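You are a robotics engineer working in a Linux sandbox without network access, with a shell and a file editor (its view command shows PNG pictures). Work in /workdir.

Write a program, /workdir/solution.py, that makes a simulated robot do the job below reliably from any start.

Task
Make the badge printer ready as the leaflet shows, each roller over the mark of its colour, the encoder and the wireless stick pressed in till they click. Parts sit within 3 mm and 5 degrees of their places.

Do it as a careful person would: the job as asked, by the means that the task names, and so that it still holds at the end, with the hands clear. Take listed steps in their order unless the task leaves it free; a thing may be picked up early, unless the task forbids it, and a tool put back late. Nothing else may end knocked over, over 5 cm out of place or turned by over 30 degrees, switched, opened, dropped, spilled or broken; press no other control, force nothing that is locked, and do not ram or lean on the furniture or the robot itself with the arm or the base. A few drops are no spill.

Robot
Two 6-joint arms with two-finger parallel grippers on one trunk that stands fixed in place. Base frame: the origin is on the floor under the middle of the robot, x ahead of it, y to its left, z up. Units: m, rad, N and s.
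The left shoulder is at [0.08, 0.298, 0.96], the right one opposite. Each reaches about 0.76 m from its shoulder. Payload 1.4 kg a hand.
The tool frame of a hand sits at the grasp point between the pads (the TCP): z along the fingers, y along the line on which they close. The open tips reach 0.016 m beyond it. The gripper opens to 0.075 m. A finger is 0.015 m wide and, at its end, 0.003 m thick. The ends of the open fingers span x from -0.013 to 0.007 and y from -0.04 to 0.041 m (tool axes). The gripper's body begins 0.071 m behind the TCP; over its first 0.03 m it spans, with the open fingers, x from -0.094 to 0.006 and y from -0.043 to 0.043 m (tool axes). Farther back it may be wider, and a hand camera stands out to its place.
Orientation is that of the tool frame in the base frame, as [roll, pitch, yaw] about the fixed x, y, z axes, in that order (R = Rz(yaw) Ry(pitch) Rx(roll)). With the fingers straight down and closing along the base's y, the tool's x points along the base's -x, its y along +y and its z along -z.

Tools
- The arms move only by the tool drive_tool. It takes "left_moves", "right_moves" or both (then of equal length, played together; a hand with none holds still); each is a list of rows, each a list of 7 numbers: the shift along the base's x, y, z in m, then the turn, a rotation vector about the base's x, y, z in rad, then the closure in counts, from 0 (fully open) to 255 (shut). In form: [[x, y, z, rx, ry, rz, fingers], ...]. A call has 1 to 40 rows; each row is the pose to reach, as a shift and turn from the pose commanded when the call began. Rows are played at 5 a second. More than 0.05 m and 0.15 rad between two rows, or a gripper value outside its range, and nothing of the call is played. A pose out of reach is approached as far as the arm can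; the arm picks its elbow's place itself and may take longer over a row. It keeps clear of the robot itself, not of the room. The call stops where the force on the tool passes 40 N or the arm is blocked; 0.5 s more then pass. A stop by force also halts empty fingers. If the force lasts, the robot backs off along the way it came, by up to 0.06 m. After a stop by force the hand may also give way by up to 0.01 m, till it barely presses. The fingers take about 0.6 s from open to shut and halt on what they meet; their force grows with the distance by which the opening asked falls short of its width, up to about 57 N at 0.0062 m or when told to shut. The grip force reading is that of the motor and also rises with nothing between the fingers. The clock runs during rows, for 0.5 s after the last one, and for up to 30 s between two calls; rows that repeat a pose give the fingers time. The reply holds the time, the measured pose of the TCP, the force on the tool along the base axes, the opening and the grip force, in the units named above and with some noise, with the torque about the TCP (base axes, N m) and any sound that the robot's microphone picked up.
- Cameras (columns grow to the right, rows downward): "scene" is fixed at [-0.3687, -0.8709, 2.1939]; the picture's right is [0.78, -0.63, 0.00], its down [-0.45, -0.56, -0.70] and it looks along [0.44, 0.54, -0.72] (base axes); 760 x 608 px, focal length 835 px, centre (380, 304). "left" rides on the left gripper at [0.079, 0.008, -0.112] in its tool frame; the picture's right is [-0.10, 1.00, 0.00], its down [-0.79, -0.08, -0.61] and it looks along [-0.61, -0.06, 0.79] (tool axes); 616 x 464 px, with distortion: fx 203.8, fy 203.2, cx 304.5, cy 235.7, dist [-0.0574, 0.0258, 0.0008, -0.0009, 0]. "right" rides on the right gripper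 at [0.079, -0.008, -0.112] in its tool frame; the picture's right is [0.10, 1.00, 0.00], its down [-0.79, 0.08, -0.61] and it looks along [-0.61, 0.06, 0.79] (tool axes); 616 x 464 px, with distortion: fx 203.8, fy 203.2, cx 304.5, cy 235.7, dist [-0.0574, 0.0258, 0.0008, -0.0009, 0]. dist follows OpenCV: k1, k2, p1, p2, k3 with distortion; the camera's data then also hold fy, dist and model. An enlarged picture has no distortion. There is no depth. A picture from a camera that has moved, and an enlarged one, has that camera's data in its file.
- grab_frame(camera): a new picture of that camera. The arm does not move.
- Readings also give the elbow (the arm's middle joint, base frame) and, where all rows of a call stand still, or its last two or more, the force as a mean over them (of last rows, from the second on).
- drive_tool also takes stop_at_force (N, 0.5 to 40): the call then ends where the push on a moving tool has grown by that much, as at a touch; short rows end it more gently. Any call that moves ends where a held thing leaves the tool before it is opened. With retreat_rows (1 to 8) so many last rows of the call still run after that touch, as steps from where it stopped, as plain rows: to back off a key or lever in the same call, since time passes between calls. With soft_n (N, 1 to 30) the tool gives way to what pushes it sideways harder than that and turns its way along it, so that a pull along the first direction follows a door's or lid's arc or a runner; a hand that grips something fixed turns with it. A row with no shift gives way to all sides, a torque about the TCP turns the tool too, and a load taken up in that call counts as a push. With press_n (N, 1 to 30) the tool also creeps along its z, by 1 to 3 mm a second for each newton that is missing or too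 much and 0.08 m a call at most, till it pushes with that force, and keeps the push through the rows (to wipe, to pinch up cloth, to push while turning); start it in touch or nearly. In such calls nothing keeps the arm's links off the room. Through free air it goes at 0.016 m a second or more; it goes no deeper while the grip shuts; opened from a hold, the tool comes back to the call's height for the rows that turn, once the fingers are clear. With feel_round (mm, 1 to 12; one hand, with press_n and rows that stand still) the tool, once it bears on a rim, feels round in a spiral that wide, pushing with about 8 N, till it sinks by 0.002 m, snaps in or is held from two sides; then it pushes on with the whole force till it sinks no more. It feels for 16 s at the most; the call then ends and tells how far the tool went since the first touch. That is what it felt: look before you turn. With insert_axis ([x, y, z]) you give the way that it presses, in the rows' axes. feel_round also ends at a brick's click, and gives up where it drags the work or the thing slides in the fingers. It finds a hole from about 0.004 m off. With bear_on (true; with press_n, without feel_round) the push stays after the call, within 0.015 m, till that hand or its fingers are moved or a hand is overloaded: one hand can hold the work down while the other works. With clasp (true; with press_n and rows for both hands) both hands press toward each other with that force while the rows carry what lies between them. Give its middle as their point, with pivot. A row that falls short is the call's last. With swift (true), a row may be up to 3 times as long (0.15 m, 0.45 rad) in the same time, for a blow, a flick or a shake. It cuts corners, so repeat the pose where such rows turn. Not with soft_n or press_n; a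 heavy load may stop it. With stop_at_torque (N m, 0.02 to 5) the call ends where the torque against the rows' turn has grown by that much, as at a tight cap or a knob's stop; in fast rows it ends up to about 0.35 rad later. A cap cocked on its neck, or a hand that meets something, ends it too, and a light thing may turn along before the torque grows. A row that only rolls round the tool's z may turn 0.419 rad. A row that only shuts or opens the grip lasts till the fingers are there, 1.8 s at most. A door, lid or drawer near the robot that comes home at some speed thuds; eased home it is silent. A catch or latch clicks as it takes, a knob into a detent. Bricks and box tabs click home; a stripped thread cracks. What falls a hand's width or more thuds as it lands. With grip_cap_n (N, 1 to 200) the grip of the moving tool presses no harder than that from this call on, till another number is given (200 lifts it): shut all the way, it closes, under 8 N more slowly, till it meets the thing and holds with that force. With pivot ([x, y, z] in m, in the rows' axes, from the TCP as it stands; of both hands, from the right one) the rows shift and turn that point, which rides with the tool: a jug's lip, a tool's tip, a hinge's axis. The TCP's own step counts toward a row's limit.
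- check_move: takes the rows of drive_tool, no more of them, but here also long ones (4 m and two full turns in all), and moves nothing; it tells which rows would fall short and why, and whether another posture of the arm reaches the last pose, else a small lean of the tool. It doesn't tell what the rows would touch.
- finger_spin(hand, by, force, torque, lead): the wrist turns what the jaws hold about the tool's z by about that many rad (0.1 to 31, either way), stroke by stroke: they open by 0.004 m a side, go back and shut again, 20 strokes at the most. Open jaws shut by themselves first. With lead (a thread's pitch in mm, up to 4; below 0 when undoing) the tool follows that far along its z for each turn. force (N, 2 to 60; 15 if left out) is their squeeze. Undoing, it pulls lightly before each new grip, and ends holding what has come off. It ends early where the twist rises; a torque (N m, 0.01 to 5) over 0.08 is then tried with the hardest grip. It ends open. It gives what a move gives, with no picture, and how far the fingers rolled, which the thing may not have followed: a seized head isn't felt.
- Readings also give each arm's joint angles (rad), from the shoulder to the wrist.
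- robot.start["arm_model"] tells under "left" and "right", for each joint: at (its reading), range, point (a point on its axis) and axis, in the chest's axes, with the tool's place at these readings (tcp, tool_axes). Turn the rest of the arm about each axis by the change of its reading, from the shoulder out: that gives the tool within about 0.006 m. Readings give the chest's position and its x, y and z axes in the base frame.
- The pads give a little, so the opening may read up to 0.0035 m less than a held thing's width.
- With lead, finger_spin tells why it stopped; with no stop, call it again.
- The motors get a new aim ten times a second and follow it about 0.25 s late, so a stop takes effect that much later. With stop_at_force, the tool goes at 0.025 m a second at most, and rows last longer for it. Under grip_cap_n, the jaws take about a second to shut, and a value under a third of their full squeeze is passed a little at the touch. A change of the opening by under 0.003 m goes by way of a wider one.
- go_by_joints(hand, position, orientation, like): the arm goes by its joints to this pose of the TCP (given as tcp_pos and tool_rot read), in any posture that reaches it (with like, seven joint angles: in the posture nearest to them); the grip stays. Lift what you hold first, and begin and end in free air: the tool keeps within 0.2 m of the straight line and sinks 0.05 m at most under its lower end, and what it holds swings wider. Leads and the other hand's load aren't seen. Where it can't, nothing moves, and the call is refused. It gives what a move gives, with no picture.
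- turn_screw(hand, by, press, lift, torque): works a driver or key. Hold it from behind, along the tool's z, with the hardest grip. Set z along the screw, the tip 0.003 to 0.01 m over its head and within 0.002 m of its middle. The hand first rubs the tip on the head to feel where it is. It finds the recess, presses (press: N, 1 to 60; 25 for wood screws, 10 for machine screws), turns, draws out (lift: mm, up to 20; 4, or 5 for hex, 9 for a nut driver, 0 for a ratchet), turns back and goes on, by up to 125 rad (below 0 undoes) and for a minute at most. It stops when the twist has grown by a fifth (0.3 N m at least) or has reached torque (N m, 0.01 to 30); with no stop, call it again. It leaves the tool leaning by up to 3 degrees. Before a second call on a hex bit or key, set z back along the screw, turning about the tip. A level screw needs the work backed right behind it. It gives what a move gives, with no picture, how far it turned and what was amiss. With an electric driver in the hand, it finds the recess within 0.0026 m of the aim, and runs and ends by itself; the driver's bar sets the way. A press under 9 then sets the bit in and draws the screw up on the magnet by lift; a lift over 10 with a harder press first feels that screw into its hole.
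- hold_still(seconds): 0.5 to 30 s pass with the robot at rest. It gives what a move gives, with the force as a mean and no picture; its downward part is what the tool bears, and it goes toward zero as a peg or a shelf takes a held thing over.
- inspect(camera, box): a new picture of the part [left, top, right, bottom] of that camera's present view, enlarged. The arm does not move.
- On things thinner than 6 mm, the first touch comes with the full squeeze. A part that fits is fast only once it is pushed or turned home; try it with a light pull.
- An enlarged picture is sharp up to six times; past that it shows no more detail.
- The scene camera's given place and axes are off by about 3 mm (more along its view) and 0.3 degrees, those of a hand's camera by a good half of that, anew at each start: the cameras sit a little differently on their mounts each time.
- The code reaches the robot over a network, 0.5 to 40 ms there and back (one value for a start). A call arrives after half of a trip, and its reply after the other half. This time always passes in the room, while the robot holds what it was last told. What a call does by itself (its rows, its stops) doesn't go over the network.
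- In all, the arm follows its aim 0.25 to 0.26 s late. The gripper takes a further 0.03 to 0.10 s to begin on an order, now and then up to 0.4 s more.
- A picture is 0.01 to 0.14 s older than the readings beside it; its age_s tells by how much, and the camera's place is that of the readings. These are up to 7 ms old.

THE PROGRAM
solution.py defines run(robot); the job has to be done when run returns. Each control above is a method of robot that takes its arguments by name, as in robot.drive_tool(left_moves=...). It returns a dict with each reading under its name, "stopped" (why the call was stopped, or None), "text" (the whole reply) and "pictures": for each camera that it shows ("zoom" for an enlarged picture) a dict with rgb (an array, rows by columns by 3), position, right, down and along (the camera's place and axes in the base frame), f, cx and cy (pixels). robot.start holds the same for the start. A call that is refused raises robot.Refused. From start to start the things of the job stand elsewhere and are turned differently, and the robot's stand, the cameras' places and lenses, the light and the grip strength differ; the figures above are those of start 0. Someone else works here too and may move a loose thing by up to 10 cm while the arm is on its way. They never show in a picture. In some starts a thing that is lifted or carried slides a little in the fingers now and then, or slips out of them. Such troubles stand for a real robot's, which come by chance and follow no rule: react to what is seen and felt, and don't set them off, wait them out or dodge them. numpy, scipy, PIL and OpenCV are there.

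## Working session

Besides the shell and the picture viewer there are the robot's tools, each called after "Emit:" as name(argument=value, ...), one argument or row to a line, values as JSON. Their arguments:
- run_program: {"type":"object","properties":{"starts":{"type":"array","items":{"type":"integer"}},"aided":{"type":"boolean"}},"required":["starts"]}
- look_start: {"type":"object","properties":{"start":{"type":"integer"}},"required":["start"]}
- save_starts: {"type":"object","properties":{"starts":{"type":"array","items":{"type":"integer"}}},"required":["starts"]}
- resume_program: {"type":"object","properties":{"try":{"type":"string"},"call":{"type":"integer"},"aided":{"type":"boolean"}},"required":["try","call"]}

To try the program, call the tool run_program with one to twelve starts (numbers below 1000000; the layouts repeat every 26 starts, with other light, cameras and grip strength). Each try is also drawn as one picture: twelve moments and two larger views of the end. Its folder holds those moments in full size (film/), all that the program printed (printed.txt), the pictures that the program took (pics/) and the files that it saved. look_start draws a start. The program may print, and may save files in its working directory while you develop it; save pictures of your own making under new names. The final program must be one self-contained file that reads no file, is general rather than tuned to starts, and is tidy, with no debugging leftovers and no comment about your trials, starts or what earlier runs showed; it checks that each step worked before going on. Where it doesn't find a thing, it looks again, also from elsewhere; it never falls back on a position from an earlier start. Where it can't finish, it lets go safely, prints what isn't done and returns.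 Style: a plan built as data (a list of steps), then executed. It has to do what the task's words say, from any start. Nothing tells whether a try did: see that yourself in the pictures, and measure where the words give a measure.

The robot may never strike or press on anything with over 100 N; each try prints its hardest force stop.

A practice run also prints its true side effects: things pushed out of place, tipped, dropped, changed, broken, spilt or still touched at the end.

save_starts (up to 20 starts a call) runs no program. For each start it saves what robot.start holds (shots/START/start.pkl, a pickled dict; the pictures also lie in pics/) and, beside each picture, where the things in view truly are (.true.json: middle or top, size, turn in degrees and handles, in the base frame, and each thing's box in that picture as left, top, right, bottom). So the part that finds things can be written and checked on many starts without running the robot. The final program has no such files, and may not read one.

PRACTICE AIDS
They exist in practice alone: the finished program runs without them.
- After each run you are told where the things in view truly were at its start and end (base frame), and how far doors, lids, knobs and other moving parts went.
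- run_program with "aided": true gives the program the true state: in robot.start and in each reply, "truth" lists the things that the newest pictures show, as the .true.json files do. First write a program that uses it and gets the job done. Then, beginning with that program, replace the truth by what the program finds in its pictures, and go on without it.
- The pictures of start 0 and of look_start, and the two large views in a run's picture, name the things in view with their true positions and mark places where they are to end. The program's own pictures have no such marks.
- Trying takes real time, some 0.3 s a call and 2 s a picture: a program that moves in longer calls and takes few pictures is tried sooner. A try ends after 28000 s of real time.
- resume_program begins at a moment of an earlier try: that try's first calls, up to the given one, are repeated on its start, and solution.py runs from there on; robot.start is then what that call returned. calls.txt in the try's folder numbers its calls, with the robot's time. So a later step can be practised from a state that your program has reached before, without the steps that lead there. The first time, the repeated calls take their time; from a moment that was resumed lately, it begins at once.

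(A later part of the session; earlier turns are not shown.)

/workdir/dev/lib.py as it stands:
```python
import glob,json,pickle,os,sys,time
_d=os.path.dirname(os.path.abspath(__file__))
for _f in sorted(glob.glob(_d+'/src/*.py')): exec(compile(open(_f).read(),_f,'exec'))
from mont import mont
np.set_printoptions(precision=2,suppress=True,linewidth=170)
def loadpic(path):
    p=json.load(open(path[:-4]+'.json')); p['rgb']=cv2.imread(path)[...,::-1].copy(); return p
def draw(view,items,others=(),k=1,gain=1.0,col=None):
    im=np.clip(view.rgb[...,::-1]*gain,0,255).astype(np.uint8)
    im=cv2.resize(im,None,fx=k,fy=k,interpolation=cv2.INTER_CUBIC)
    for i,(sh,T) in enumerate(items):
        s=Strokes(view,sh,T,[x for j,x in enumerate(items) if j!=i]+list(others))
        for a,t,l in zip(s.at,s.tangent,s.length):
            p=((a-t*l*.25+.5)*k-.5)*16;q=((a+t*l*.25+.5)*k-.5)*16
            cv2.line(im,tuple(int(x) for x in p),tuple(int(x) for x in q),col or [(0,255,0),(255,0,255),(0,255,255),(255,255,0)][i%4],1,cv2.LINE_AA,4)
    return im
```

```bash
cd /workdir/runs/024_start60; grep -E "^(SHOVE|SAY|FOUND|ROUND)|card stack| p4 |WIDE" log.txt | cut -c1-230 | head -90
```

```text
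    pic5 WIDE q0.58 n367 d[-8.6 -3.2 13.6 -1.8 -0.9 4.2] sd[32.2 31.1 21.6 2.4 3.3 3.7]
    pic5 card stack q0.00 n0 d[-0.1 0.0 -0.0 0.0 0.0 -0.0] sd[1.9 1.6 1.2 0.2 0.2 1.6]
    pic5 card stack q0.22 n0 d[1.6 0.5 -1.3 0.1 -0.0 0.1] sd[8.6 5.1 7.8 0.6 0.6 1.7]
    pic8 card stack q0.54 n12 d[0.3 -0.5 -0.3 0.0 0.0 -0.5] sd[1.7 1.3 1.4 0.2 0.2 1.6]
    pic8 card stack q0.55 n13 d[0.2 -1.3 -0.5 0.1 0.0 -0.6] sd[5.4 5.6 4.9 0.6 0.6 1.7]
ROUND [5, 6, 7, 8] prin1.00 leaf0.57 hood0.68 stac0.44 catc0.54
    pic11 card stack q0.38 n2 d[0.5 0.7 -1.2 0.1 0.0 0.0] sd[4.5 2.2 4.3 0.4 0.4 1.2]
    pic11 card stack q0.45 n2 d[0.5 1.6 -1.0 0.1 0.0 0.1] sd[6.8 6.3 7.1 0.7 0.7 1.3]
    pic12 card stack q0.27 n1 d[0.4 0.7 -1.4 0.1 0.0 -0.0] sd[4.5 2.2 4.3 0.4 0.4 1.2]
    pic12 card stack q0.44 n2 d[-1.4 1.6 -3.4 0.2 0.2 0.0] sd[6.8 6.3 7.1 0.7 0.7 1.3]
ROUND [9, 10, 11, 12] prin1.00 leaf0.57 rest0.63 stan0.71 enco0.44 cass0.59 hood0.68 hopp0.63 stac0.44 weig0.64 lid0.50 catc0.54
    pic15 card stack q0.59 n15 d[1.3 -0.5 0.8 -0.0 -0.1 0.1] sd[1.3 1.4 1.5 0.3 0.3 1.2]
    pic16 card stack q0.48 n8 d[0.4 -0.1 -0.1 0.0 0.0 -0.0] sd[0.9 0.6 1.2 0.3 0.2 0.8]
    pic16 card stack q0.54 n9 d[1.4 -0.3 -0.3 0.0 -0.2 -0.1] sd[4.5 4.8 4.3 0.7 0.6 1.0]
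    pic16 card stack q0.57 n10 d[0.2 -0.1 -0.1 0.0 0.0 -0.0] sd[0.9 0.6 0.9 0.3 0.2 1.1]
ROUND [13, 14, 15, 16] prin1.00 leaf0.57 rest0.63 stan0.71 enco0.44 cass0.59 hood0.72 hopp0.63 stac0.59 weig0.64 lid0.50 catc0.63
    pic17 card stack q0.44 n3 d[0.5 0.4 0.8 -0.1 -0.1 0.2] sd[1.1 1.9 1.8 0.3 0.4 0.9]
    pic17 card stack q0.54 n3 d[1.1 -0.3 0.9 -0.1 -0.1 0.1] sd[6.7 4.9 6.3 0.7 0.7 1.1]
    pic20 card stack q0.75 n17 d[0.0 -0.2 0.7 -0.1 -0.1 -0.0] sd[1.0 1.0 1.2 0.2 0.2 0.9]
ROUND [17, 18, 19, 20] prin1.00 leaf0.57 rest0.63 stan0.71 enco0.44 cass0.59 hood0.72 hopp0.64 stac0.64 weig0.64 lid0.50 catc0.63
    pic23 card stack q0.61 n15 d[0.2 0.2 0.2 -0.0 -0.0 0.1] sd[1.0 1.4 1.6 0.3 0.4 0.8]
ROUND [21, 22, 23, 24] prin1.00 leaf0.57 rest0.69 stan0.71 enco0.62 cass0.59 hood0.72 hopp0.66 stac0.64 weig0.64 lid0.50 catc0.63
SHOVE card stack right top from [796.2 -155.2 30.2] to [726.2 -155.5 30.2] at [0.0 17.2 20.0] tilt70 [12. 85. 30. -4. 14. 69.] c38 2s
    pic25 card stack q0.57 n52 d[-0.4 -2.4 1.1 -0.6 -0.2 -0.3] sd[2.5 2.7 2.1 0.3 0.3 0.7]
    pic26 card stack q0.67 n33 d[0.1 -0.1 0.0 -0.1 -0.0 0.0] sd[0.3 0.4 0.3 0.2 0.2 0.2]
    pic27 card stack q0.63 n57 d[0.5 -1.2 -0.4 -0.2 -0.2 0.0] sd[0.7 1.4 0.9 0.2 0.2 0.3]
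  r p4 dq[1.8 -15.5 35.3 -19.5 1.7 0.4] miss[-0.2 0.2 1.0 3.2 0.1 1.6] mm[-10.8 -5.3 -20.8] gap0.0 t135 c50 
    pic28 WIDE q0.74 n34 d[58.1 -32.1 -0.7 -0.0 0.0 -0.1] sd[13.6 13.5 1.5 0.3 0.3 12.0]
SHOVED [787.8 -155.5 29.7]
SHOVE card stack right top from [787.8 -155.5 29.7] to [727.1 -190.2 29.7] at [0.0 0.0 20.0] tilt65 [11. 85. 26.  5. 14. 70.] c53 1s
    pic29 card stack q0.56 n52 d[0.8 -3.7 0.9 -0.1 0.0 -0.0] sd[2.0 2.7 1.5 0.3 0.3 0.6]
    pic30 card stack q0.60 n33 d[0.2 -0.1 0.0 -0.0 -0.0 0.0] sd[0.3 0.4 0.3 0.2 0.2 0.2]
    pic31 card stack q0.59 n55 d[0.2 -1.2 0.3 -0.2 -0.3 0.1] sd[0.8 1.4 0.9 0.2 0.2 0.3]
  r p4 dq[-2.4 -17.6 38.7 -21.1 -2.2 -1.3] miss[-0.1 0.8 0.8 1.7 0.2 -0.8] mm[-10.7 -3.9 -21.2] gap0.0 t170 c65 
    pic32 WIDE q0.10 n6 d[4.3 -20.1 0.1 0.0 -0.0 0.3] sd[13.6 13.5 1.4 0.3 0.3 12.0]
SAY card stack: it is not where it was shoved
    pic33 card stack q0.27 n0 d[0.1 -0.1 0.1 -0.0 -0.0 0.1] sd[1.7 1.5 1.0 0.2 0.2 1.5]
    pic33 card stack q0.28 n0 d[0.3 -1.4 3.0 -0.2 -0.0 0.2] sd[8.5 5.0 7.8 0.6 0.6 1.6]
    pic35 card stack q0.62 n14 d[-0.1 0.1 0.0 0.0 -0.0 -0.3] sd[1.5 1.1 1.2 0.3 0.3 1.5]
ROUND [33, 34, 35, 36] prin1.00 leaf0.57 rest0.45 stan0.45 enco0.45 cass0.45 hood0.78 hopp0.51 stac0.51 weig0.45 lid0.45 catc0.58
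    pic39 card stack q0.37 n1 d[-0.1 -0.0 -0.2 0.0 0.0 -0.1] sd[1.2 1.1 1.5 0.2 0.2 1.1]
    pic39 card stack q0.31 n1 d[-0.8 -0.3 -0.6 0.0 0.1 -0.1] sd[5.3 6.1 5.9 0.6 0.6 1.3]
    pic40 card stack q0.39 n1 d[-0.0 -0.1 -0.0 0.0 0.0 -0.1] sd[1.2 1.1 1.5 0.2 0.2 1.1]
    pic40 card stack q0.39 n1 d[-1.2 -1.2 -0.5 -0.0 0.1 -0.1] sd[5.3 6.1 5.9 0.6 0.6 1.3]
ROUND [37, 38, 39, 40] prin1.00 leaf0.57 rest0.61 stan0.70 enco0.45 cass0.57 hood0.78 hopp0.65 stac0.51 weig0.68 lid0.57 catc0.58
FOUND printer [528.8 184.8 0.3], leaflet [733.7 137.7 5.2], roller rest [348.4 271.4 -28.9], stick stand [388.0 134.2 4.9], feed roller [336.8 250.4 -28.9], cleaning roller [360.0 292.4 -28.9], encoder [479.3 476.6 25.5], ribbon c
SHOVE card stack right top from [789.4 -160.2 29.9] to [719.4 -160.1 29.9] at [0.0 0.0 20.0] tilt65 [10. 87. 21.  8. 13. 70.] c80 2s
    pic41 card stack q0.61 n59 d[-1.0 -0.2 0.2 -0.2 -0.2 0.1] sd[1.8 2.4 1.5 0.3 0.3 1.1]
    pic42 card stack q0.63 n57 d[0.3 -1.3 0.4 -0.2 -0.3 -0.1] sd[0.8 1.4 0.9 0.2 0.2 0.3]
  r p4 dq[1.4 -17.8 39.1 -21.0 1.2 0.6] miss[0.0 0.9 0.8 1.6 0.1 0.2] mm[-10.6 -2.0 -21.3] gap0.0 t241 c90 
    pic43 WIDE q0.73 n38 d[58.0 -31.7 -0.4 0.0 0.0 -0.5] sd[13.5 13.4 1.4 0.3 0.3 12.0]
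SHOVED [781.8 -160.2 29.4]
SHOVE card stack right top from [781.8 -160.2 29.4] to [720.8 -194.5 29.4] at [0.0 0.0 20.0] tilt70 [11. 83. 34. -7. 14. 69.] c93 1s
    pic44 card stack q0.62 n57 d[0.8 -2.6 0.1 -0.0 -0.0 0.2] sd[1.7 2.6 1.4 0.3 0.3 0.6]
    pic45 card stack q0.66 n60 d[0.4 -1.3 0.1 -0.2 -0.2 0.0] sd[0.8 1.4 0.9 0.2 0.2 0.3]
  r p4 dq[-2.6 -14.6 34.1 -18.9 -2.3 -1.0] miss[-0.3 0.4 0.5 2.3 1.0 0.2] mm[-6.9 -7.5 -16.1] gap0.0 t277 c106 
    pic46 WIDE q0.11 n8 d[5.3 -6.3 -0.3 -0.0 0.0 1.3] sd[13.4 13.4 1.4 0.3 0.3 12.0]
SAY card stack: it is not where it was shoved
    pic50 card stack q0.58 n14 d[-0.3 0.1 0.2 0.0 -0.1 -0.1] sd[1.9 1.3 1.7 0.4 0.4 1.6]
ROUND [47, 48, 49, 50] prin1.00 leaf0.57 rest0.45 stan0.45 enco0.45 cass0.45 hood0.76 hopp0.48 stac0.48 weig0.45 lid0.45 catc0.61
    pic53 card stack q0.17 n0 d[-0.1 -0.0 -0.1 0.0 0.0 -0.0] sd[1.4 1.4 1.5 0.2 0.2 1.2]
    pic53 card stack q0.34 n1 d[-2.8 -1.3 -2.3 0.0 0.2 -0.2] sd[5.4 6.1 5.9 0.6 0.6 1.3]
    pic54 card stack q0.18 n0 d[-0.1 -0.0 -0.1 0.0 0.0 -0.0] sd[1.4 1.4 1.5 0.2 0.2 1.2]
    pic54 card stack q0.39 n1 d[-2.9 -1.9 -2.4 0.0 0.2 -0.3] sd[5.4 6.1 5.9 0.6 0.6 1.3]
ROUND [51, 52, 53, 54] prin1.00 leaf0.57 rest0.61 stan0.71 enco0.45 cass0.59 hood0.81 hopp0.64 stac0.48 weig0.67 lid0.57 catc0.61
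FOUND printer [527.3 183.8 0.2], leaflet [732.2 136.2 5.0], roller rest [347.2 271.0 -29.1], stick stand [386.5 133.6 4.9], feed roller [335.6 250.0 -29.1], cleaning roller [358.9 292.0 -29.1], encoder [478.6 475.8 25.2], ribbon c
SHOVE card stack right top from [788.4 -159.0 30.0] to [718.4 -159.0 30.0] at [0.0 0.0 20.0] tilt65 [11. 88. 19.  9. 13. 70.] c121 2s
    pic55 card stack q0.42 n41 d[-2.8 -0.5 0.4 -0.1 -0.0 -0.6] sd[1.9 2.6 1.5 0.3 0.3 1.2]
    pic55 card stack q0.59 n58 d[-8.1 -0.3 0.5 -0.1 -0.3 -0.3] sd[4.0 4.4 3.8 0.7 0.7 1.3]
    pic56 card stack q0.62 n58 d[-1.1 -1.2 -0.0 -0.2 -0.1 -0.1] sd[0.8 1.4 0.9 0.2 0.2 0.3]
  r p4 dq[1.5 -16.4 36.5 -20.2 1.4 0.6] miss[-0.0 0.9 0.6 1.9 0.0 0.2] mm[-10.4 -2.7 -21.5] gap0.0 t352 c134 
    pic57 WIDE q0.71 n37 d[53.1 -31.9 -0.7 0.0 0.0 -0.2] sd[13.4 13.4 1.3 0.3 0.3 12.0]
SHOVED [776.4 -161.1 29.5]
SHOVE card stack right top from [776.4 -161.1 29.5] to [715.5 -195.6 29.5] at [0.0 0.0 20.0] tilt54 [ 10.  83.  26.  17.  12. 102.] c137 1s
    pic58 card stack q0.58 n54 d[-0.4 -3.1 0.0 0.2 0.0 -0.2] sd[1.8 2.7 1.4 0.3 0.3 0.7]
    pic59 card stack q0.58 n29 d[-0.0 0.0 0.1 0.0 -0.0 0.0] sd[0.3 0.3 0.3 0.2 0.2 0.2]
    pic60 card stack q0.64 n53 d[-0.2 -0.3 -0.3 -0.0 0.0 -0.0] sd[0.8 1.4 0.9 0.2 0.2 0.2]
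  r p4 dq[-2.6 -18.1 39.4 -21.1 -2.3 -1.5] miss[-0.2 0.2 0.8 2.9 0.8 -1.4] mm[-12.1 -6.4 -18.9] gap0.0 t385 c148 
    pic61 WIDE q0.13 n6 d[15.8 -20.2 -0.7 0.0 0.0 0.2] sd[13.4 13.4 1.3 0.3 0.3 12.0]
SAY card stack: it is not where it was shoved
    pic62 card stack q0.02 n0 d[0.1 -0.0 -0.0 0.0 -0.0 0.0] sd[1.4 1.0 1.0 0.2 0.2 1.4]
    pic62 card stack q0.68 n2 d[4.5 1.7 -4.1 0.3 -0.1 0.4] sd[8.4 4.9 7.7 0.6 0.6 1.6]
    pic64 card stack q0.56 n13 d[-0.2 -0.1 -0.1 0.0 0.0 -0.4] sd[1.2 0.9 0.8 0.2 0.2 1.4]
ROUND [62, 63, 64, 65] prin1.00 leaf0.57 rest0.45 stan0.45 enco0.45 cass0.45 hood0.79 hopp0.45 stac0.48 weig0.45 lid0.45 catc0.45
    pic68 card stack q0.41 n2 d[-0.0 -0.1 0.3 -0.0 -0.0 0.0] sd[1.1 0.8 1.4 0.2 0.2 1.1]
    pic68 card stack q0.38 n2 d[-0.8 -1.5 0.5 -0.1 0.0 -0.1] sd[5.3 5.9 5.8 0.6 0.6 1.2]
    pic69 card stack q0.36 n2 d[-0.0 -0.1 0.3 -0.0 -0.0 0.0] sd[1.1 0.8 1.4 0.2 0.2 1.1]
    pic69 card stack q0.40 n2 d[-0.3 -0.7 0.4 -0.1 0.0 -0.0] sd[5.3 5.9 5.8 0.6 0.6 1.2]
ROUND [66, 67, 68, 69] prin1.00 leaf0.57 rest0.62 stan0.70 enco0.46 cass0.59 hood0.81 hopp0.65 stac0.48 weig0.69 lid0.58 catc0.54
FOUND printer [526.4 182.5 0.1], leaflet [731.1 134.4 4.9], roller rest [346.5 270.3 -29.2], stick stand [385.5 133.3 4.8], feed roller [334.8 249.3 -29.2], cleaning roller [358.2 291.2 -29.2], encoder [478.3 474.6 24.8], ribbon c
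```

```bash
cd /workdir/runs/024_start63; grep -E "^(SHOVE|SAY|PLAN|ROUND)|encoder| p4 |WIDE" log.txt | grep -v ^FOUND| cut -c1-200 | head -90; cat /workdir/dev/rv.py
```

```text
    pic8 WIDE q0.66 n271 d[-0.7 36.4 50.5 4.9 -2.5 1.7] sd[36.3 28.7 35.7 2.5 3.3 3.3]
ROUND [5, 6, 7, 8] prin1.00 leaf0.76 stac0.54 weig0.55
ROUND [9, 10, 11, 12] prin1.00 leaf0.76 rest0.67 stan0.73 cass0.54 hood0.67 hopp0.61 stac0.61 weig0.68 lid0.53 catc0.69
    pic14 encoder q0.79 n9 d[0.0 -0.0 -0.1 0.0 0.0 0.2] sd[0.6 0.9 1.4 0.3 0.3 3.8]
ROUND [13, 14, 15, 16] prin1.00 leaf0.76 rest0.67 stan0.73 enco0.60 cass0.54 hood0.67 hopp0.64 stac0.61 weig0.68 lid0.53 catc0.69
SHOVE none
PLAN feed roller left cost0.5 w22 gap 39 tilt25d q[ 18  33 101  26   9  24] -> tilt25d q[-5 52 54 53 -3 -4] to [590.2 242.3 810.2]  c26 0.0s
  l p4 dq[0.0 1.2 0.0 0.0 0.0 0.0] miss[-0.1 -0.4 -0.0 0.1 -0.1 0.0] mm[0.4 -0.7 3.8] gap20.2 t118 c44 REL[-0.2 -0.7 12.9 -0.2 0.3 -0.1]
  l p4 dq[0.1 0.6 1.0 -1.6 0.0 0.1] miss[-0.1 -0.1 0.1 0.2 0.1 -0.1] mm[-0.8 -0.8 0.7] gap20.2 t120 c45 REL[-0.8 -0.9 4.6 -0.3 0.5 -0.1]
  l p4 dq[0.1 0.7 0.3 -1.0 0.0 0.1] miss[0.0 -0.1 -0.4 0.4 -0.0 -0.1] mm[0.4 0.3 2.1] gap20.2 t122 c46 REL[0.4 0.3 0.1 -0.3 0.5 0.1]
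PLAN cleaning roller left cost0.6 w16 gap 34 tilt25d q[24 37 93 31 11 30] -> tilt25d q[-11  53  49  56  -6 -10] to [588.7 190.6 813.4]  c50 0.0s
  l p4 dq[0.0 1.2 0.0 0.0 0.0 0.0] miss[-0.1 -0.4 -0.0 0.1 -0.0 0.0] mm[0.4 -0.6 3.2] gap14.4 t155 c65 REL[-0.9 -0.3 12.3 -0.2 0.8 -0.2]
  l p4 dq[0.0 0.8 0.7 -1.4 0.0 0.0] miss[-0.0 -0.1 -0.3 0.3 -0.0 -0.0] mm[0.7 -0.3 2.0] gap14.4 t157 c66 REL[0.7 -0.2 5.3 -0.2 0.6 -0.2]
  l p4 dq[0.0 0.3 1.2 -1.5 0.0 0.0] miss[0.0 -0.4 0.3 -0.2 -0.0 -0.1] mm[0.1 0.3 2.0] gap14.4 t160 c67 REL[0.1 0.3 0.0 -0.3 0.4 -0.1]
SHOVE encoder left top from [694.7 310.5 49.6] to [700.1 340.0 49.6] at [0.0 0.0 20.0] tilt30 [  7.  71.  32.  49.   1. -86.] c71 6s
    pic34 encoder q0.44 n23 d[4.1 0.2 -2.1 0.1 0.2 0.0] sd[1.9 1.9 1.5 0.3 0.3 2.7]
    pic34 encoder q0.63 n33 d[6.0 0.2 -4.4 0.0 -0.5 0.0] sd[4.1 4.1 3.8 0.7 0.7 2.7]
    pic35 encoder q0.53 n27 d[0.6 0.9 -0.2 -0.0 0.1 0.0] sd[1.1 1.0 0.9 0.5 0.3 0.4]
    pic35 encoder q0.58 n30 d[0.8 1.0 -0.4 0.3 0.3 -0.1] sd[3.7 3.7 3.6 0.8 0.7 0.7]
  l p4 dq[3.0 5.0 -9.5 5.9 1.6 2.7] miss[0.3 -0.4 1.2 -1.4 -0.2 0.1] mm[0.8 3.5 -1.1] gap0.0 t189 c79 
    pic36 WIDE q0.62 n17 d[0.8 -2.3 -1.3 0.1 0.0 -0.2] sd[13.5 14.0 1.3 0.3 0.3 12.0]
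SHOVED [702.4 339.5 49.4]
SHOVE encoder left top from [702.4 339.5 49.4] to [708.0 369.0 49.4] at [0.0 0.0 20.0] tilt34 [  4.  73.  29.  50. -18. -85.] c82 6s
    pic37 encoder q0.47 n34 d[-0.4 -0.6 -1.0 0.2 -0.0 0.3] sd[2.0 1.8 1.3 0.3 0.3 0.9]
    pic37 encoder q0.49 n35 d[-0.1 -0.6 -1.3 0.2 -0.2 0.3] sd[4.1 4.0 3.7 0.7 0.7 1.1]
    pic38 encoder q0.33 n6 d[-0.1 0.1 -0.1 0.0 -0.0 -0.0] sd[0.4 0.2 0.4 0.2 0.2 0.3]
    pic38 encoder q0.47 n9 d[0.5 0.6 -1.4 0.1 -0.1 0.0] sd[3.6 3.6 3.5 0.6 0.6 0.7]
    pic39 encoder q0.44 n34 d[-0.9 -0.2 -0.0 -0.0 -0.4 -0.0] sd[1.9 1.1 1.8 0.6 0.6 0.6]
    pic39 encoder q0.44 n34 d[-0.9 -0.2 -0.0 -0.0 -0.4 -0.0] sd[4.0 3.7 4.0 0.8 0.8 0.8]
  l p4 dq[2.9 3.8 -6.8 2.9 1.5 2.5] miss[0.1 0.8 -1.3 0.5 -0.1 -0.3] mm[1.2 2.2 -1.1] gap0.0 t215 c91 
    pic40 WIDE q0.47 n18 d[1.9 -4.4 -1.1 0.1 0.1 1.3] sd[13.5 13.9 1.3 0.3 0.3 12.0]
SAY encoder: it is not where it was shoved
    pic42 encoder q0.88 n6 d[-0.1 -0.0 -0.0 0.0 0.0 0.4] sd[1.2 1.3 0.7 0.2 0.2 8.5]
    pic44 encoder q0.08 n0 d[0.1 -0.3 -0.0 -0.0 0.0 -0.0] sd[1.0 1.1 0.7 0.2 0.2 6.1]
    pic44 encoder q0.61 n4 d[-0.5 -5.7 -3.5 -0.3 0.2 0.9] sd[5.2 7.4 6.8 0.6 0.6 6.1]
ROUND [41, 42, 43, 44] prin1.00 leaf0.76 rest0.45 stan0.45 enco0.61 cass0.45 hood0.45 hopp0.45 stac0.56 weig0.60 lid0.45 catc0.45
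ROUND [45, 46, 47, 48] prin1.00 leaf0.76 rest0.68 stan0.75 enco0.61 cass0.62 hood0.66 hopp0.60 stac0.62 weig0.68 lid0.62 catc0.73
SHOVE encoder left top from [704.9 368.6 49.7] to [710.2 398.1 49.7] at [0.0 0.0 20.0] tilt45 [ 7. 69. 40. 30.  9. 41.] c106 2s
    pic49 encoder q0.57 n15 d[1.2 -1.5 -0.1 0.0 -0.0 -1.5] sd[1.9 1.9 1.4 0.3 0.3 6.1]
    pic50 encoder q0.67 n4 d[0.0 -0.0 -0.0 0.0 0.0 0.1] sd[0.5 0.9 0.6 0.3 0.3 1.6]
    pic51 encoder q0.70 n13 d[0.9 0.3 -0.4 -0.0 -0.0 0.6] sd[1.1 1.3 0.9 0.3 0.3 1.6]
  l p4 dq[2.9 3.5 -7.1 4.3 2.1 2.1] miss[0.1 0.7 -0.7 0.2 0.1 0.1] mm[0.3 1.4 -3.5] gap0.0 t272 c115 
    pic52 WIDE q0.79 n22 d[-22.6 -17.6 -1.4 0.1 0.1 1.9] sd[13.4 13.9 1.2 0.3 0.3 12.0]
SHOVED [710.0 372.5 50.9]
SHOVE encoder left top from [710.0 372.5 50.9] to [714.7 402.2 50.9] at [0.0 0.0 20.0] tilt54 [13. 71. 41. 22. 27. 23.] c118 3s
    pic53 encoder q0.75 n15 d[-0.7 -0.1 -1.0 0.1 0.0 -0.6] sd[1.9 2.2 1.3 0.3 0.3 1.2]
    pic54 encoder q0.74 n15 d[-1.1 -0.3 -0.4 0.1 -0.0 -0.1] sd[1.1 1.3 0.8 0.3 0.3 0.9]
  l p4 dq[2.8 4.6 -9.0 6.0 2.2 2.1] miss[-0.5 0.2 -0.1 -0.2 -0.1 0.2] mm[1.6 -4.6 -0.8] gap0.0 t301 c129 
    pic55 WIDE q0.82 n18 d[-26.3 -16.3 -1.0 0.0 0.1 -0.1] sd[13.4 13.8 1.2 0.3 0.3 12.0]
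SHOVED [709.9 374.2 50.4]
SHOVE encoder left top from [709.9 374.2 50.4] to [714.9 403.8 50.4] at [0.0 0.0 20.0] tilt45 [ 7. 70. 37. 31.  9. 41.] c132 2s
    pic56 encoder q0.61 n19 d[-0.8 0.2 -0.8 0.1 0.0 0.5] sd[1.9 2.3 1.2 0.3 0.3 1.9]
    pic57 encoder q0.65 n6 d[0.0 -0.0 0.0 -0.0 0.0 0.0] sd[0.4 0.9 0.6 0.2 0.3 0.9]
    pic58 encoder q0.64 n12 d[-0.8 -0.2 -0.3 0.1 -0.0 -0.4] sd[1.1 1.3 0.9 0.3 0.3 0.9]
  l p4 dq[2.9 4.0 -7.5 4.3 2.1 1.8] miss[0.2 0.5 -0.7 0.2 -0.1 0.3] mm[0.7 3.1 -1.1] gap0.0 t326 c142 
    pic59 WIDE q0.53 n23 d[-1.4 -3.7 -0.6 0.0 -0.0 -0.1] sd[13.4 13.7 1.2 0.3 0.3 12.0]
    pic59 encoder q0.57 n24 d[-1.1 -5.1 -1.5 -0.3 -0.2 0.4] sd[13.9 14.2 3.7 0.7 0.7 12.0]
SHOVED [716.1 400.4 50.5]
SHOVE encoder left top from [716.1 400.4 50.5] to [697.0 377.3 50.5] at [6.0 0.0 20.0] tilt45 [10. 76. 26. 37.  9. 41.] c145 3s
    pic60 encoder q0.57 n46 d[0.1 -1.5 -0.0 0.0 -0.0 0.5] sd[1.7 2.0 1.1 0.3 0.3 0.8]
    pic61 encoder q0.65 n13 d[0.0 -0.1 0.0 -0.0 -0.0 0.0] sd[0.2 0.4 0.3 0.2 0.2 0.3]
    pic62 encoder q0.47 n41 d[-1.2 0.2 -0.5 -0.1 -0.1 0.0] sd[1.0 1.1 0.8 0.2 0.2 0.4]
    pic62 encoder q0.48 n42 d[-1.2 0.4 -0.4 -0.2 -0.3 0.0] sd[3.7 3.7 3.6 0.6 0.6 0.7]
  l p4 dq[-2.1 -7.9 16.5 -8.8 -1.5 -1.5] miss[0.1 0.3 -0.6 -0.9 -0.1 -0.3] mm[4.5 1.9 2.4] gap0.0 t351 c153 
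    pic63 WIDE q0.67 n18 d[14.4 -0.4 0.4 0.1 -0.0 0.4] sd[13.4 13.6 1.2 0.3 0.3 12.0]
SHOVED [706.5 386.6 51.5]
SHOVE encoder left top from [706.5 386.6 51.5] to [716.9 455.9 51.5] at [-6.0 0.0 20.0] tilt44 [ 8. 68. 41. 29.  9. 41.] c156 1s
    pic64 encoder q0.69 n30 d[1.6 1.7 -0.4 0.2 -0.0 -0.4] sd[1.7 2.0 1.1 0.3 0.3 1.2]
    pic65 encoder q0.56 n26 d[0.5 1.2 -0.1 0.3 0.0 0.0] sd[1.1 1.2 0.8 0.2 0.3 0.6]
  l p4 dq[6.8 10.7 -21.6 12.8 4.4 5.0] miss[0.2 0.6 1.1 2.4 0.6 -0.3] mm[-15.1 -3.5 -19.8] gap0.0 t374 c163 
    pic66 WIDE q0.04 n1 d[-11.8 -20.6 0.5 -0.0 -0.0 0.3] sd[13.3 13.6 1.3 0.3 0.3 12.0]
SAY encoder: it is not where it was shoved
    pic67 encoder q0.89 n6 d[0.0 -0.0 -0.0 0.0 0.0 0.2] sd[1.2 1.2 0.6 0.2 0.2 8.2]
    pic70 encoder q0.12 n0 d[-0.3 0.4 -0.0 0.0 0.0 -0.3] sd[1.0 1.1 0.7 0.2 0.2 5.9]
    pic70 encoder q0.63 n4 d[-0.2 -4.9 -2.8 -0.2 0.2 0.5] sd[5.2 7.4 6.9 0.6 0.6 6.0]
ROUND [67, 68, 69, 70] prin1.00 leaf0.76 rest0.45 stan0.45 enco0.61 cass0.45 hood0.45 hopp0.45 stac0.58 weig0.58 lid0.45 catc0.45
ROUND [71, 72, 73, 74] prin1.00 leaf0.76 rest0.70 stan0.73 enco0.61 cass0.63 hood0.70 hopp0.59 stac0.59 weig0.68 lid0.65 catc0.73
SHOVE encoder left top from [702.4 387.3 49.4] to [707.9 416.8 49.4] at [0.0 0.0 20.0] tilt44 [ 8. 70. 38. 31.  9. 41.] c178 2s
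    pic75 encoder q0.67 n31 d[2.3 -1.6 0.3 0.1 -0.1 1.2] sd[1.8 1.9 1.3 0.3 0.3 5.9]
    pic76 encoder q0.53 n21 d[-0.9 -0.6 -0.1 0.3 0.0 -0.0] sd[1.0 1.1 0.8 0.2 0.3 0.7]
    pic76 encoder q0.68 n27 d[-0.9 -0.5 -0.1 0.9 0.0 -0.0] sd[3.7 3.7 3.6 0.6 0.7 0.9]
  l p4 dq[2.9 3.6 -7.3 4.2 2.3 2.2] miss[0.4 0.2 -0.1 -0.1 -0.1 0.3] mm[-0.9 5.3 -1.6] gap0.0 t434 c188 
    pic77 WIDE q0.55 n24 d[-2.7 -1.8 -0.3 -0.0 -0.1 -0.0] sd[13.3 13.6 1.3 0.3 0.4 12.0]
    pic77 encoder q0.56 n24 d[-2.3 -3.6 -1.3 -0.5 -0.2 -0.1] sd[13.8 14.1 3.7 0.7 0.7 12.0]
SHOVED [708.7 413.8 50.5]
SHOVE encoder left top from [708.7 413.8 50.5] to [713.6 443.4 50.5] at [0.0 0.0 20.0] tilt59 [ 19.  72.  55.  -2.  19. -77.] c191 1s
    pic78 encoder q0.65 n37 d[-0.8 -0.6 -1.2 0.1 -0.4 -0.0] sd[2.2 2.4 1.4 0.3 0.3 0.9]
SAY encoder: it is not where it was
    pic81 encoder q0.86 n8 d[0.1 -0.0 -0.0 -0.0 0.0 0.7] sd[1.2 1.0 0.6 0.2 0.2 5.1]
    pic84 encoder q0.08 n0 d[-0.1 -0.2 -0.2 -0.0 0.0 -0.7] sd[1.0 0.9 0.7 0.2 0.2 3.6]
# review of a run: python rv.py RUN pic[:name] ...
from lib import *
def shapes():
    pr=make_printer(); ps=make_parts(pr); S={t.name:t.shape for t in [pr,make_leaflet()]+ps+make_holders({p.name:p for p in ps})}; S['body']=HAND_BODY
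    for g in range(77): S[g]=fingers(g)
    return S
SH=shapes()
def rundir(r): return '/workdir/runs/'+r if os.path.isdir('/workdir/runs/'+r) else sorted(glob.glob('/workdir/runs/%s*'%r))[0]
def load(r):
    d=rundir(r); L=pickle.load(open(d+'/log.pkl','rb')); L['pics']=sorted(glob.glob(d+'/pics/*_zoom.png'),key=lambda p:int(os.path.basename(p).split('_')[0])); return L
def view_of(L,f): return View(loadpic(L['pics'][f['n']-1]),f['cam'],f.get('grey'))
def others_of(f): return [(SH[n],T) for n,T in f['others'] if n in SH]
if __name__=='__main__':
    L=load(sys.argv[1]); ims=[]
    for a in sys.argv[2:]:
        n=int(a.rstrip('r')); fs=[f for f in L['fits'] if f['n']==n]
        if not fs or a.endswith('r'): ims.append(cv2.imread(L['pics'][n-1])); continue
        v=view_of(L,fs[0]); im=np.clip(v.rgb[...,::-1]*(200/np.percentile(v.rgb,97)),0,255).astype(np.uint8).copy()
        fs=list({f['name']:f for f in fs[::-1] if f['name'] in SH}.values())
        for i,f in enumerate(fs):
            s=Strokes(View(loadpic(L['pics'][n-1]),f['cam'],f.get('grey')),SH[f['name']],f['pose'],others_of(f))
            for p,t,l in zip(s.at,s.tangent,s.length):
                cv2.line(im,tuple(int(x) for x in (p-t*l*.25)*16),tuple(int(x) for x in (p+t*l*.25)*16),[(0,255,0),(255,0,255),(0,255,255),(255,255,0)][i%4],1,cv2.LINE_AA,4)
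        cv2.putText(im,a,(4,16),0,.6,(255,255,255),2); ims.append(im)
    ims=[cv2.resize(i,(616,462)) for i in ims]
    while len(ims)%2 and len(ims)>1: ims.append(ims[0]*0)
    cv2.imwrite('ov.png',np.vstack([np.hstack(ims[i:i+2]) for i in range(0,len(ims),2)]))
```

```bash
cd /workdir/dev; wc -l src/*.py; ls; ls ../runs 2>/dev/null | tail -20; ls runs 2>/dev/null | tail
```

```text
   261 src/a_geom.py
   115 src/b_arm.py
   216 src/c_vision.py
   167 src/d_things.py
   345 src/e_motion.py
   216 src/f_plan.py
   120 src/f_shove.py
   245 src/g_find.py
   361 src/h_job.py
  2046 total
aided.py
bundle.py
col.py
devlog.py
ed.py
exp1.py
exp2.py
exp3.py
exp4.py
exp5.py
exp6.py
exp7.py
exp8.py
exp9.py
fake.py
fr.py
h_job_old.py
kin0.py
kin1.py
lay.py
layouts.json
leaflets.json
lib.py
m1.png
m2.png
mk.sh
models_p.py
models_q.py
mont.py
o1.txt
o2.txt
ov.png
ov.py
ov0.png
ov1.png
ov12.png
ov16.png
ov4.png
ov8.png
ov_012_start2.png
ov_015_start0.png
ov_015_start5.png
ov_015_start9.png
rv.py
sh11.png
sh15.png
sh19.png
sh7.png
sh8.png
sim.py
src
src_bak1
src_bak2
src_bak3
src_bak4
t1.py
t10.py
t11.py
t12.py
t13.py
t14.py
t15.py
t16.py
t17.py
t18.py
t19.py
t2.pkl
t2.py
t20.py
t21.py
t22.pkl
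t22.py
t23.py
t24.py
t25.py
t26.py
t27.py
t28.py
t29.py
t3.pkl
t3.py
t30.py
t31.py
t32.py
t33.py
t34.py
t35.py
t36.py
t37.py
t38.py
t39.py
t4.py
t40.py
t41.py
t42.py
t43.py
t44.py
t45.py
t46.py
t47.py
t48.py
t49.py
t5.py
t50.py
t6.py
t7.py
t8.py
t9.py
top.py
tri.py
017_start14
017_start4
018_start8
019_start16
020_start11
021_start11
022_start28
022_start29
022_start30
022_start32
022_start36
022_start40
023_start56
023_start57
023_start61
023_start64
024_start59
024_start60
024_start63
024_start67
```

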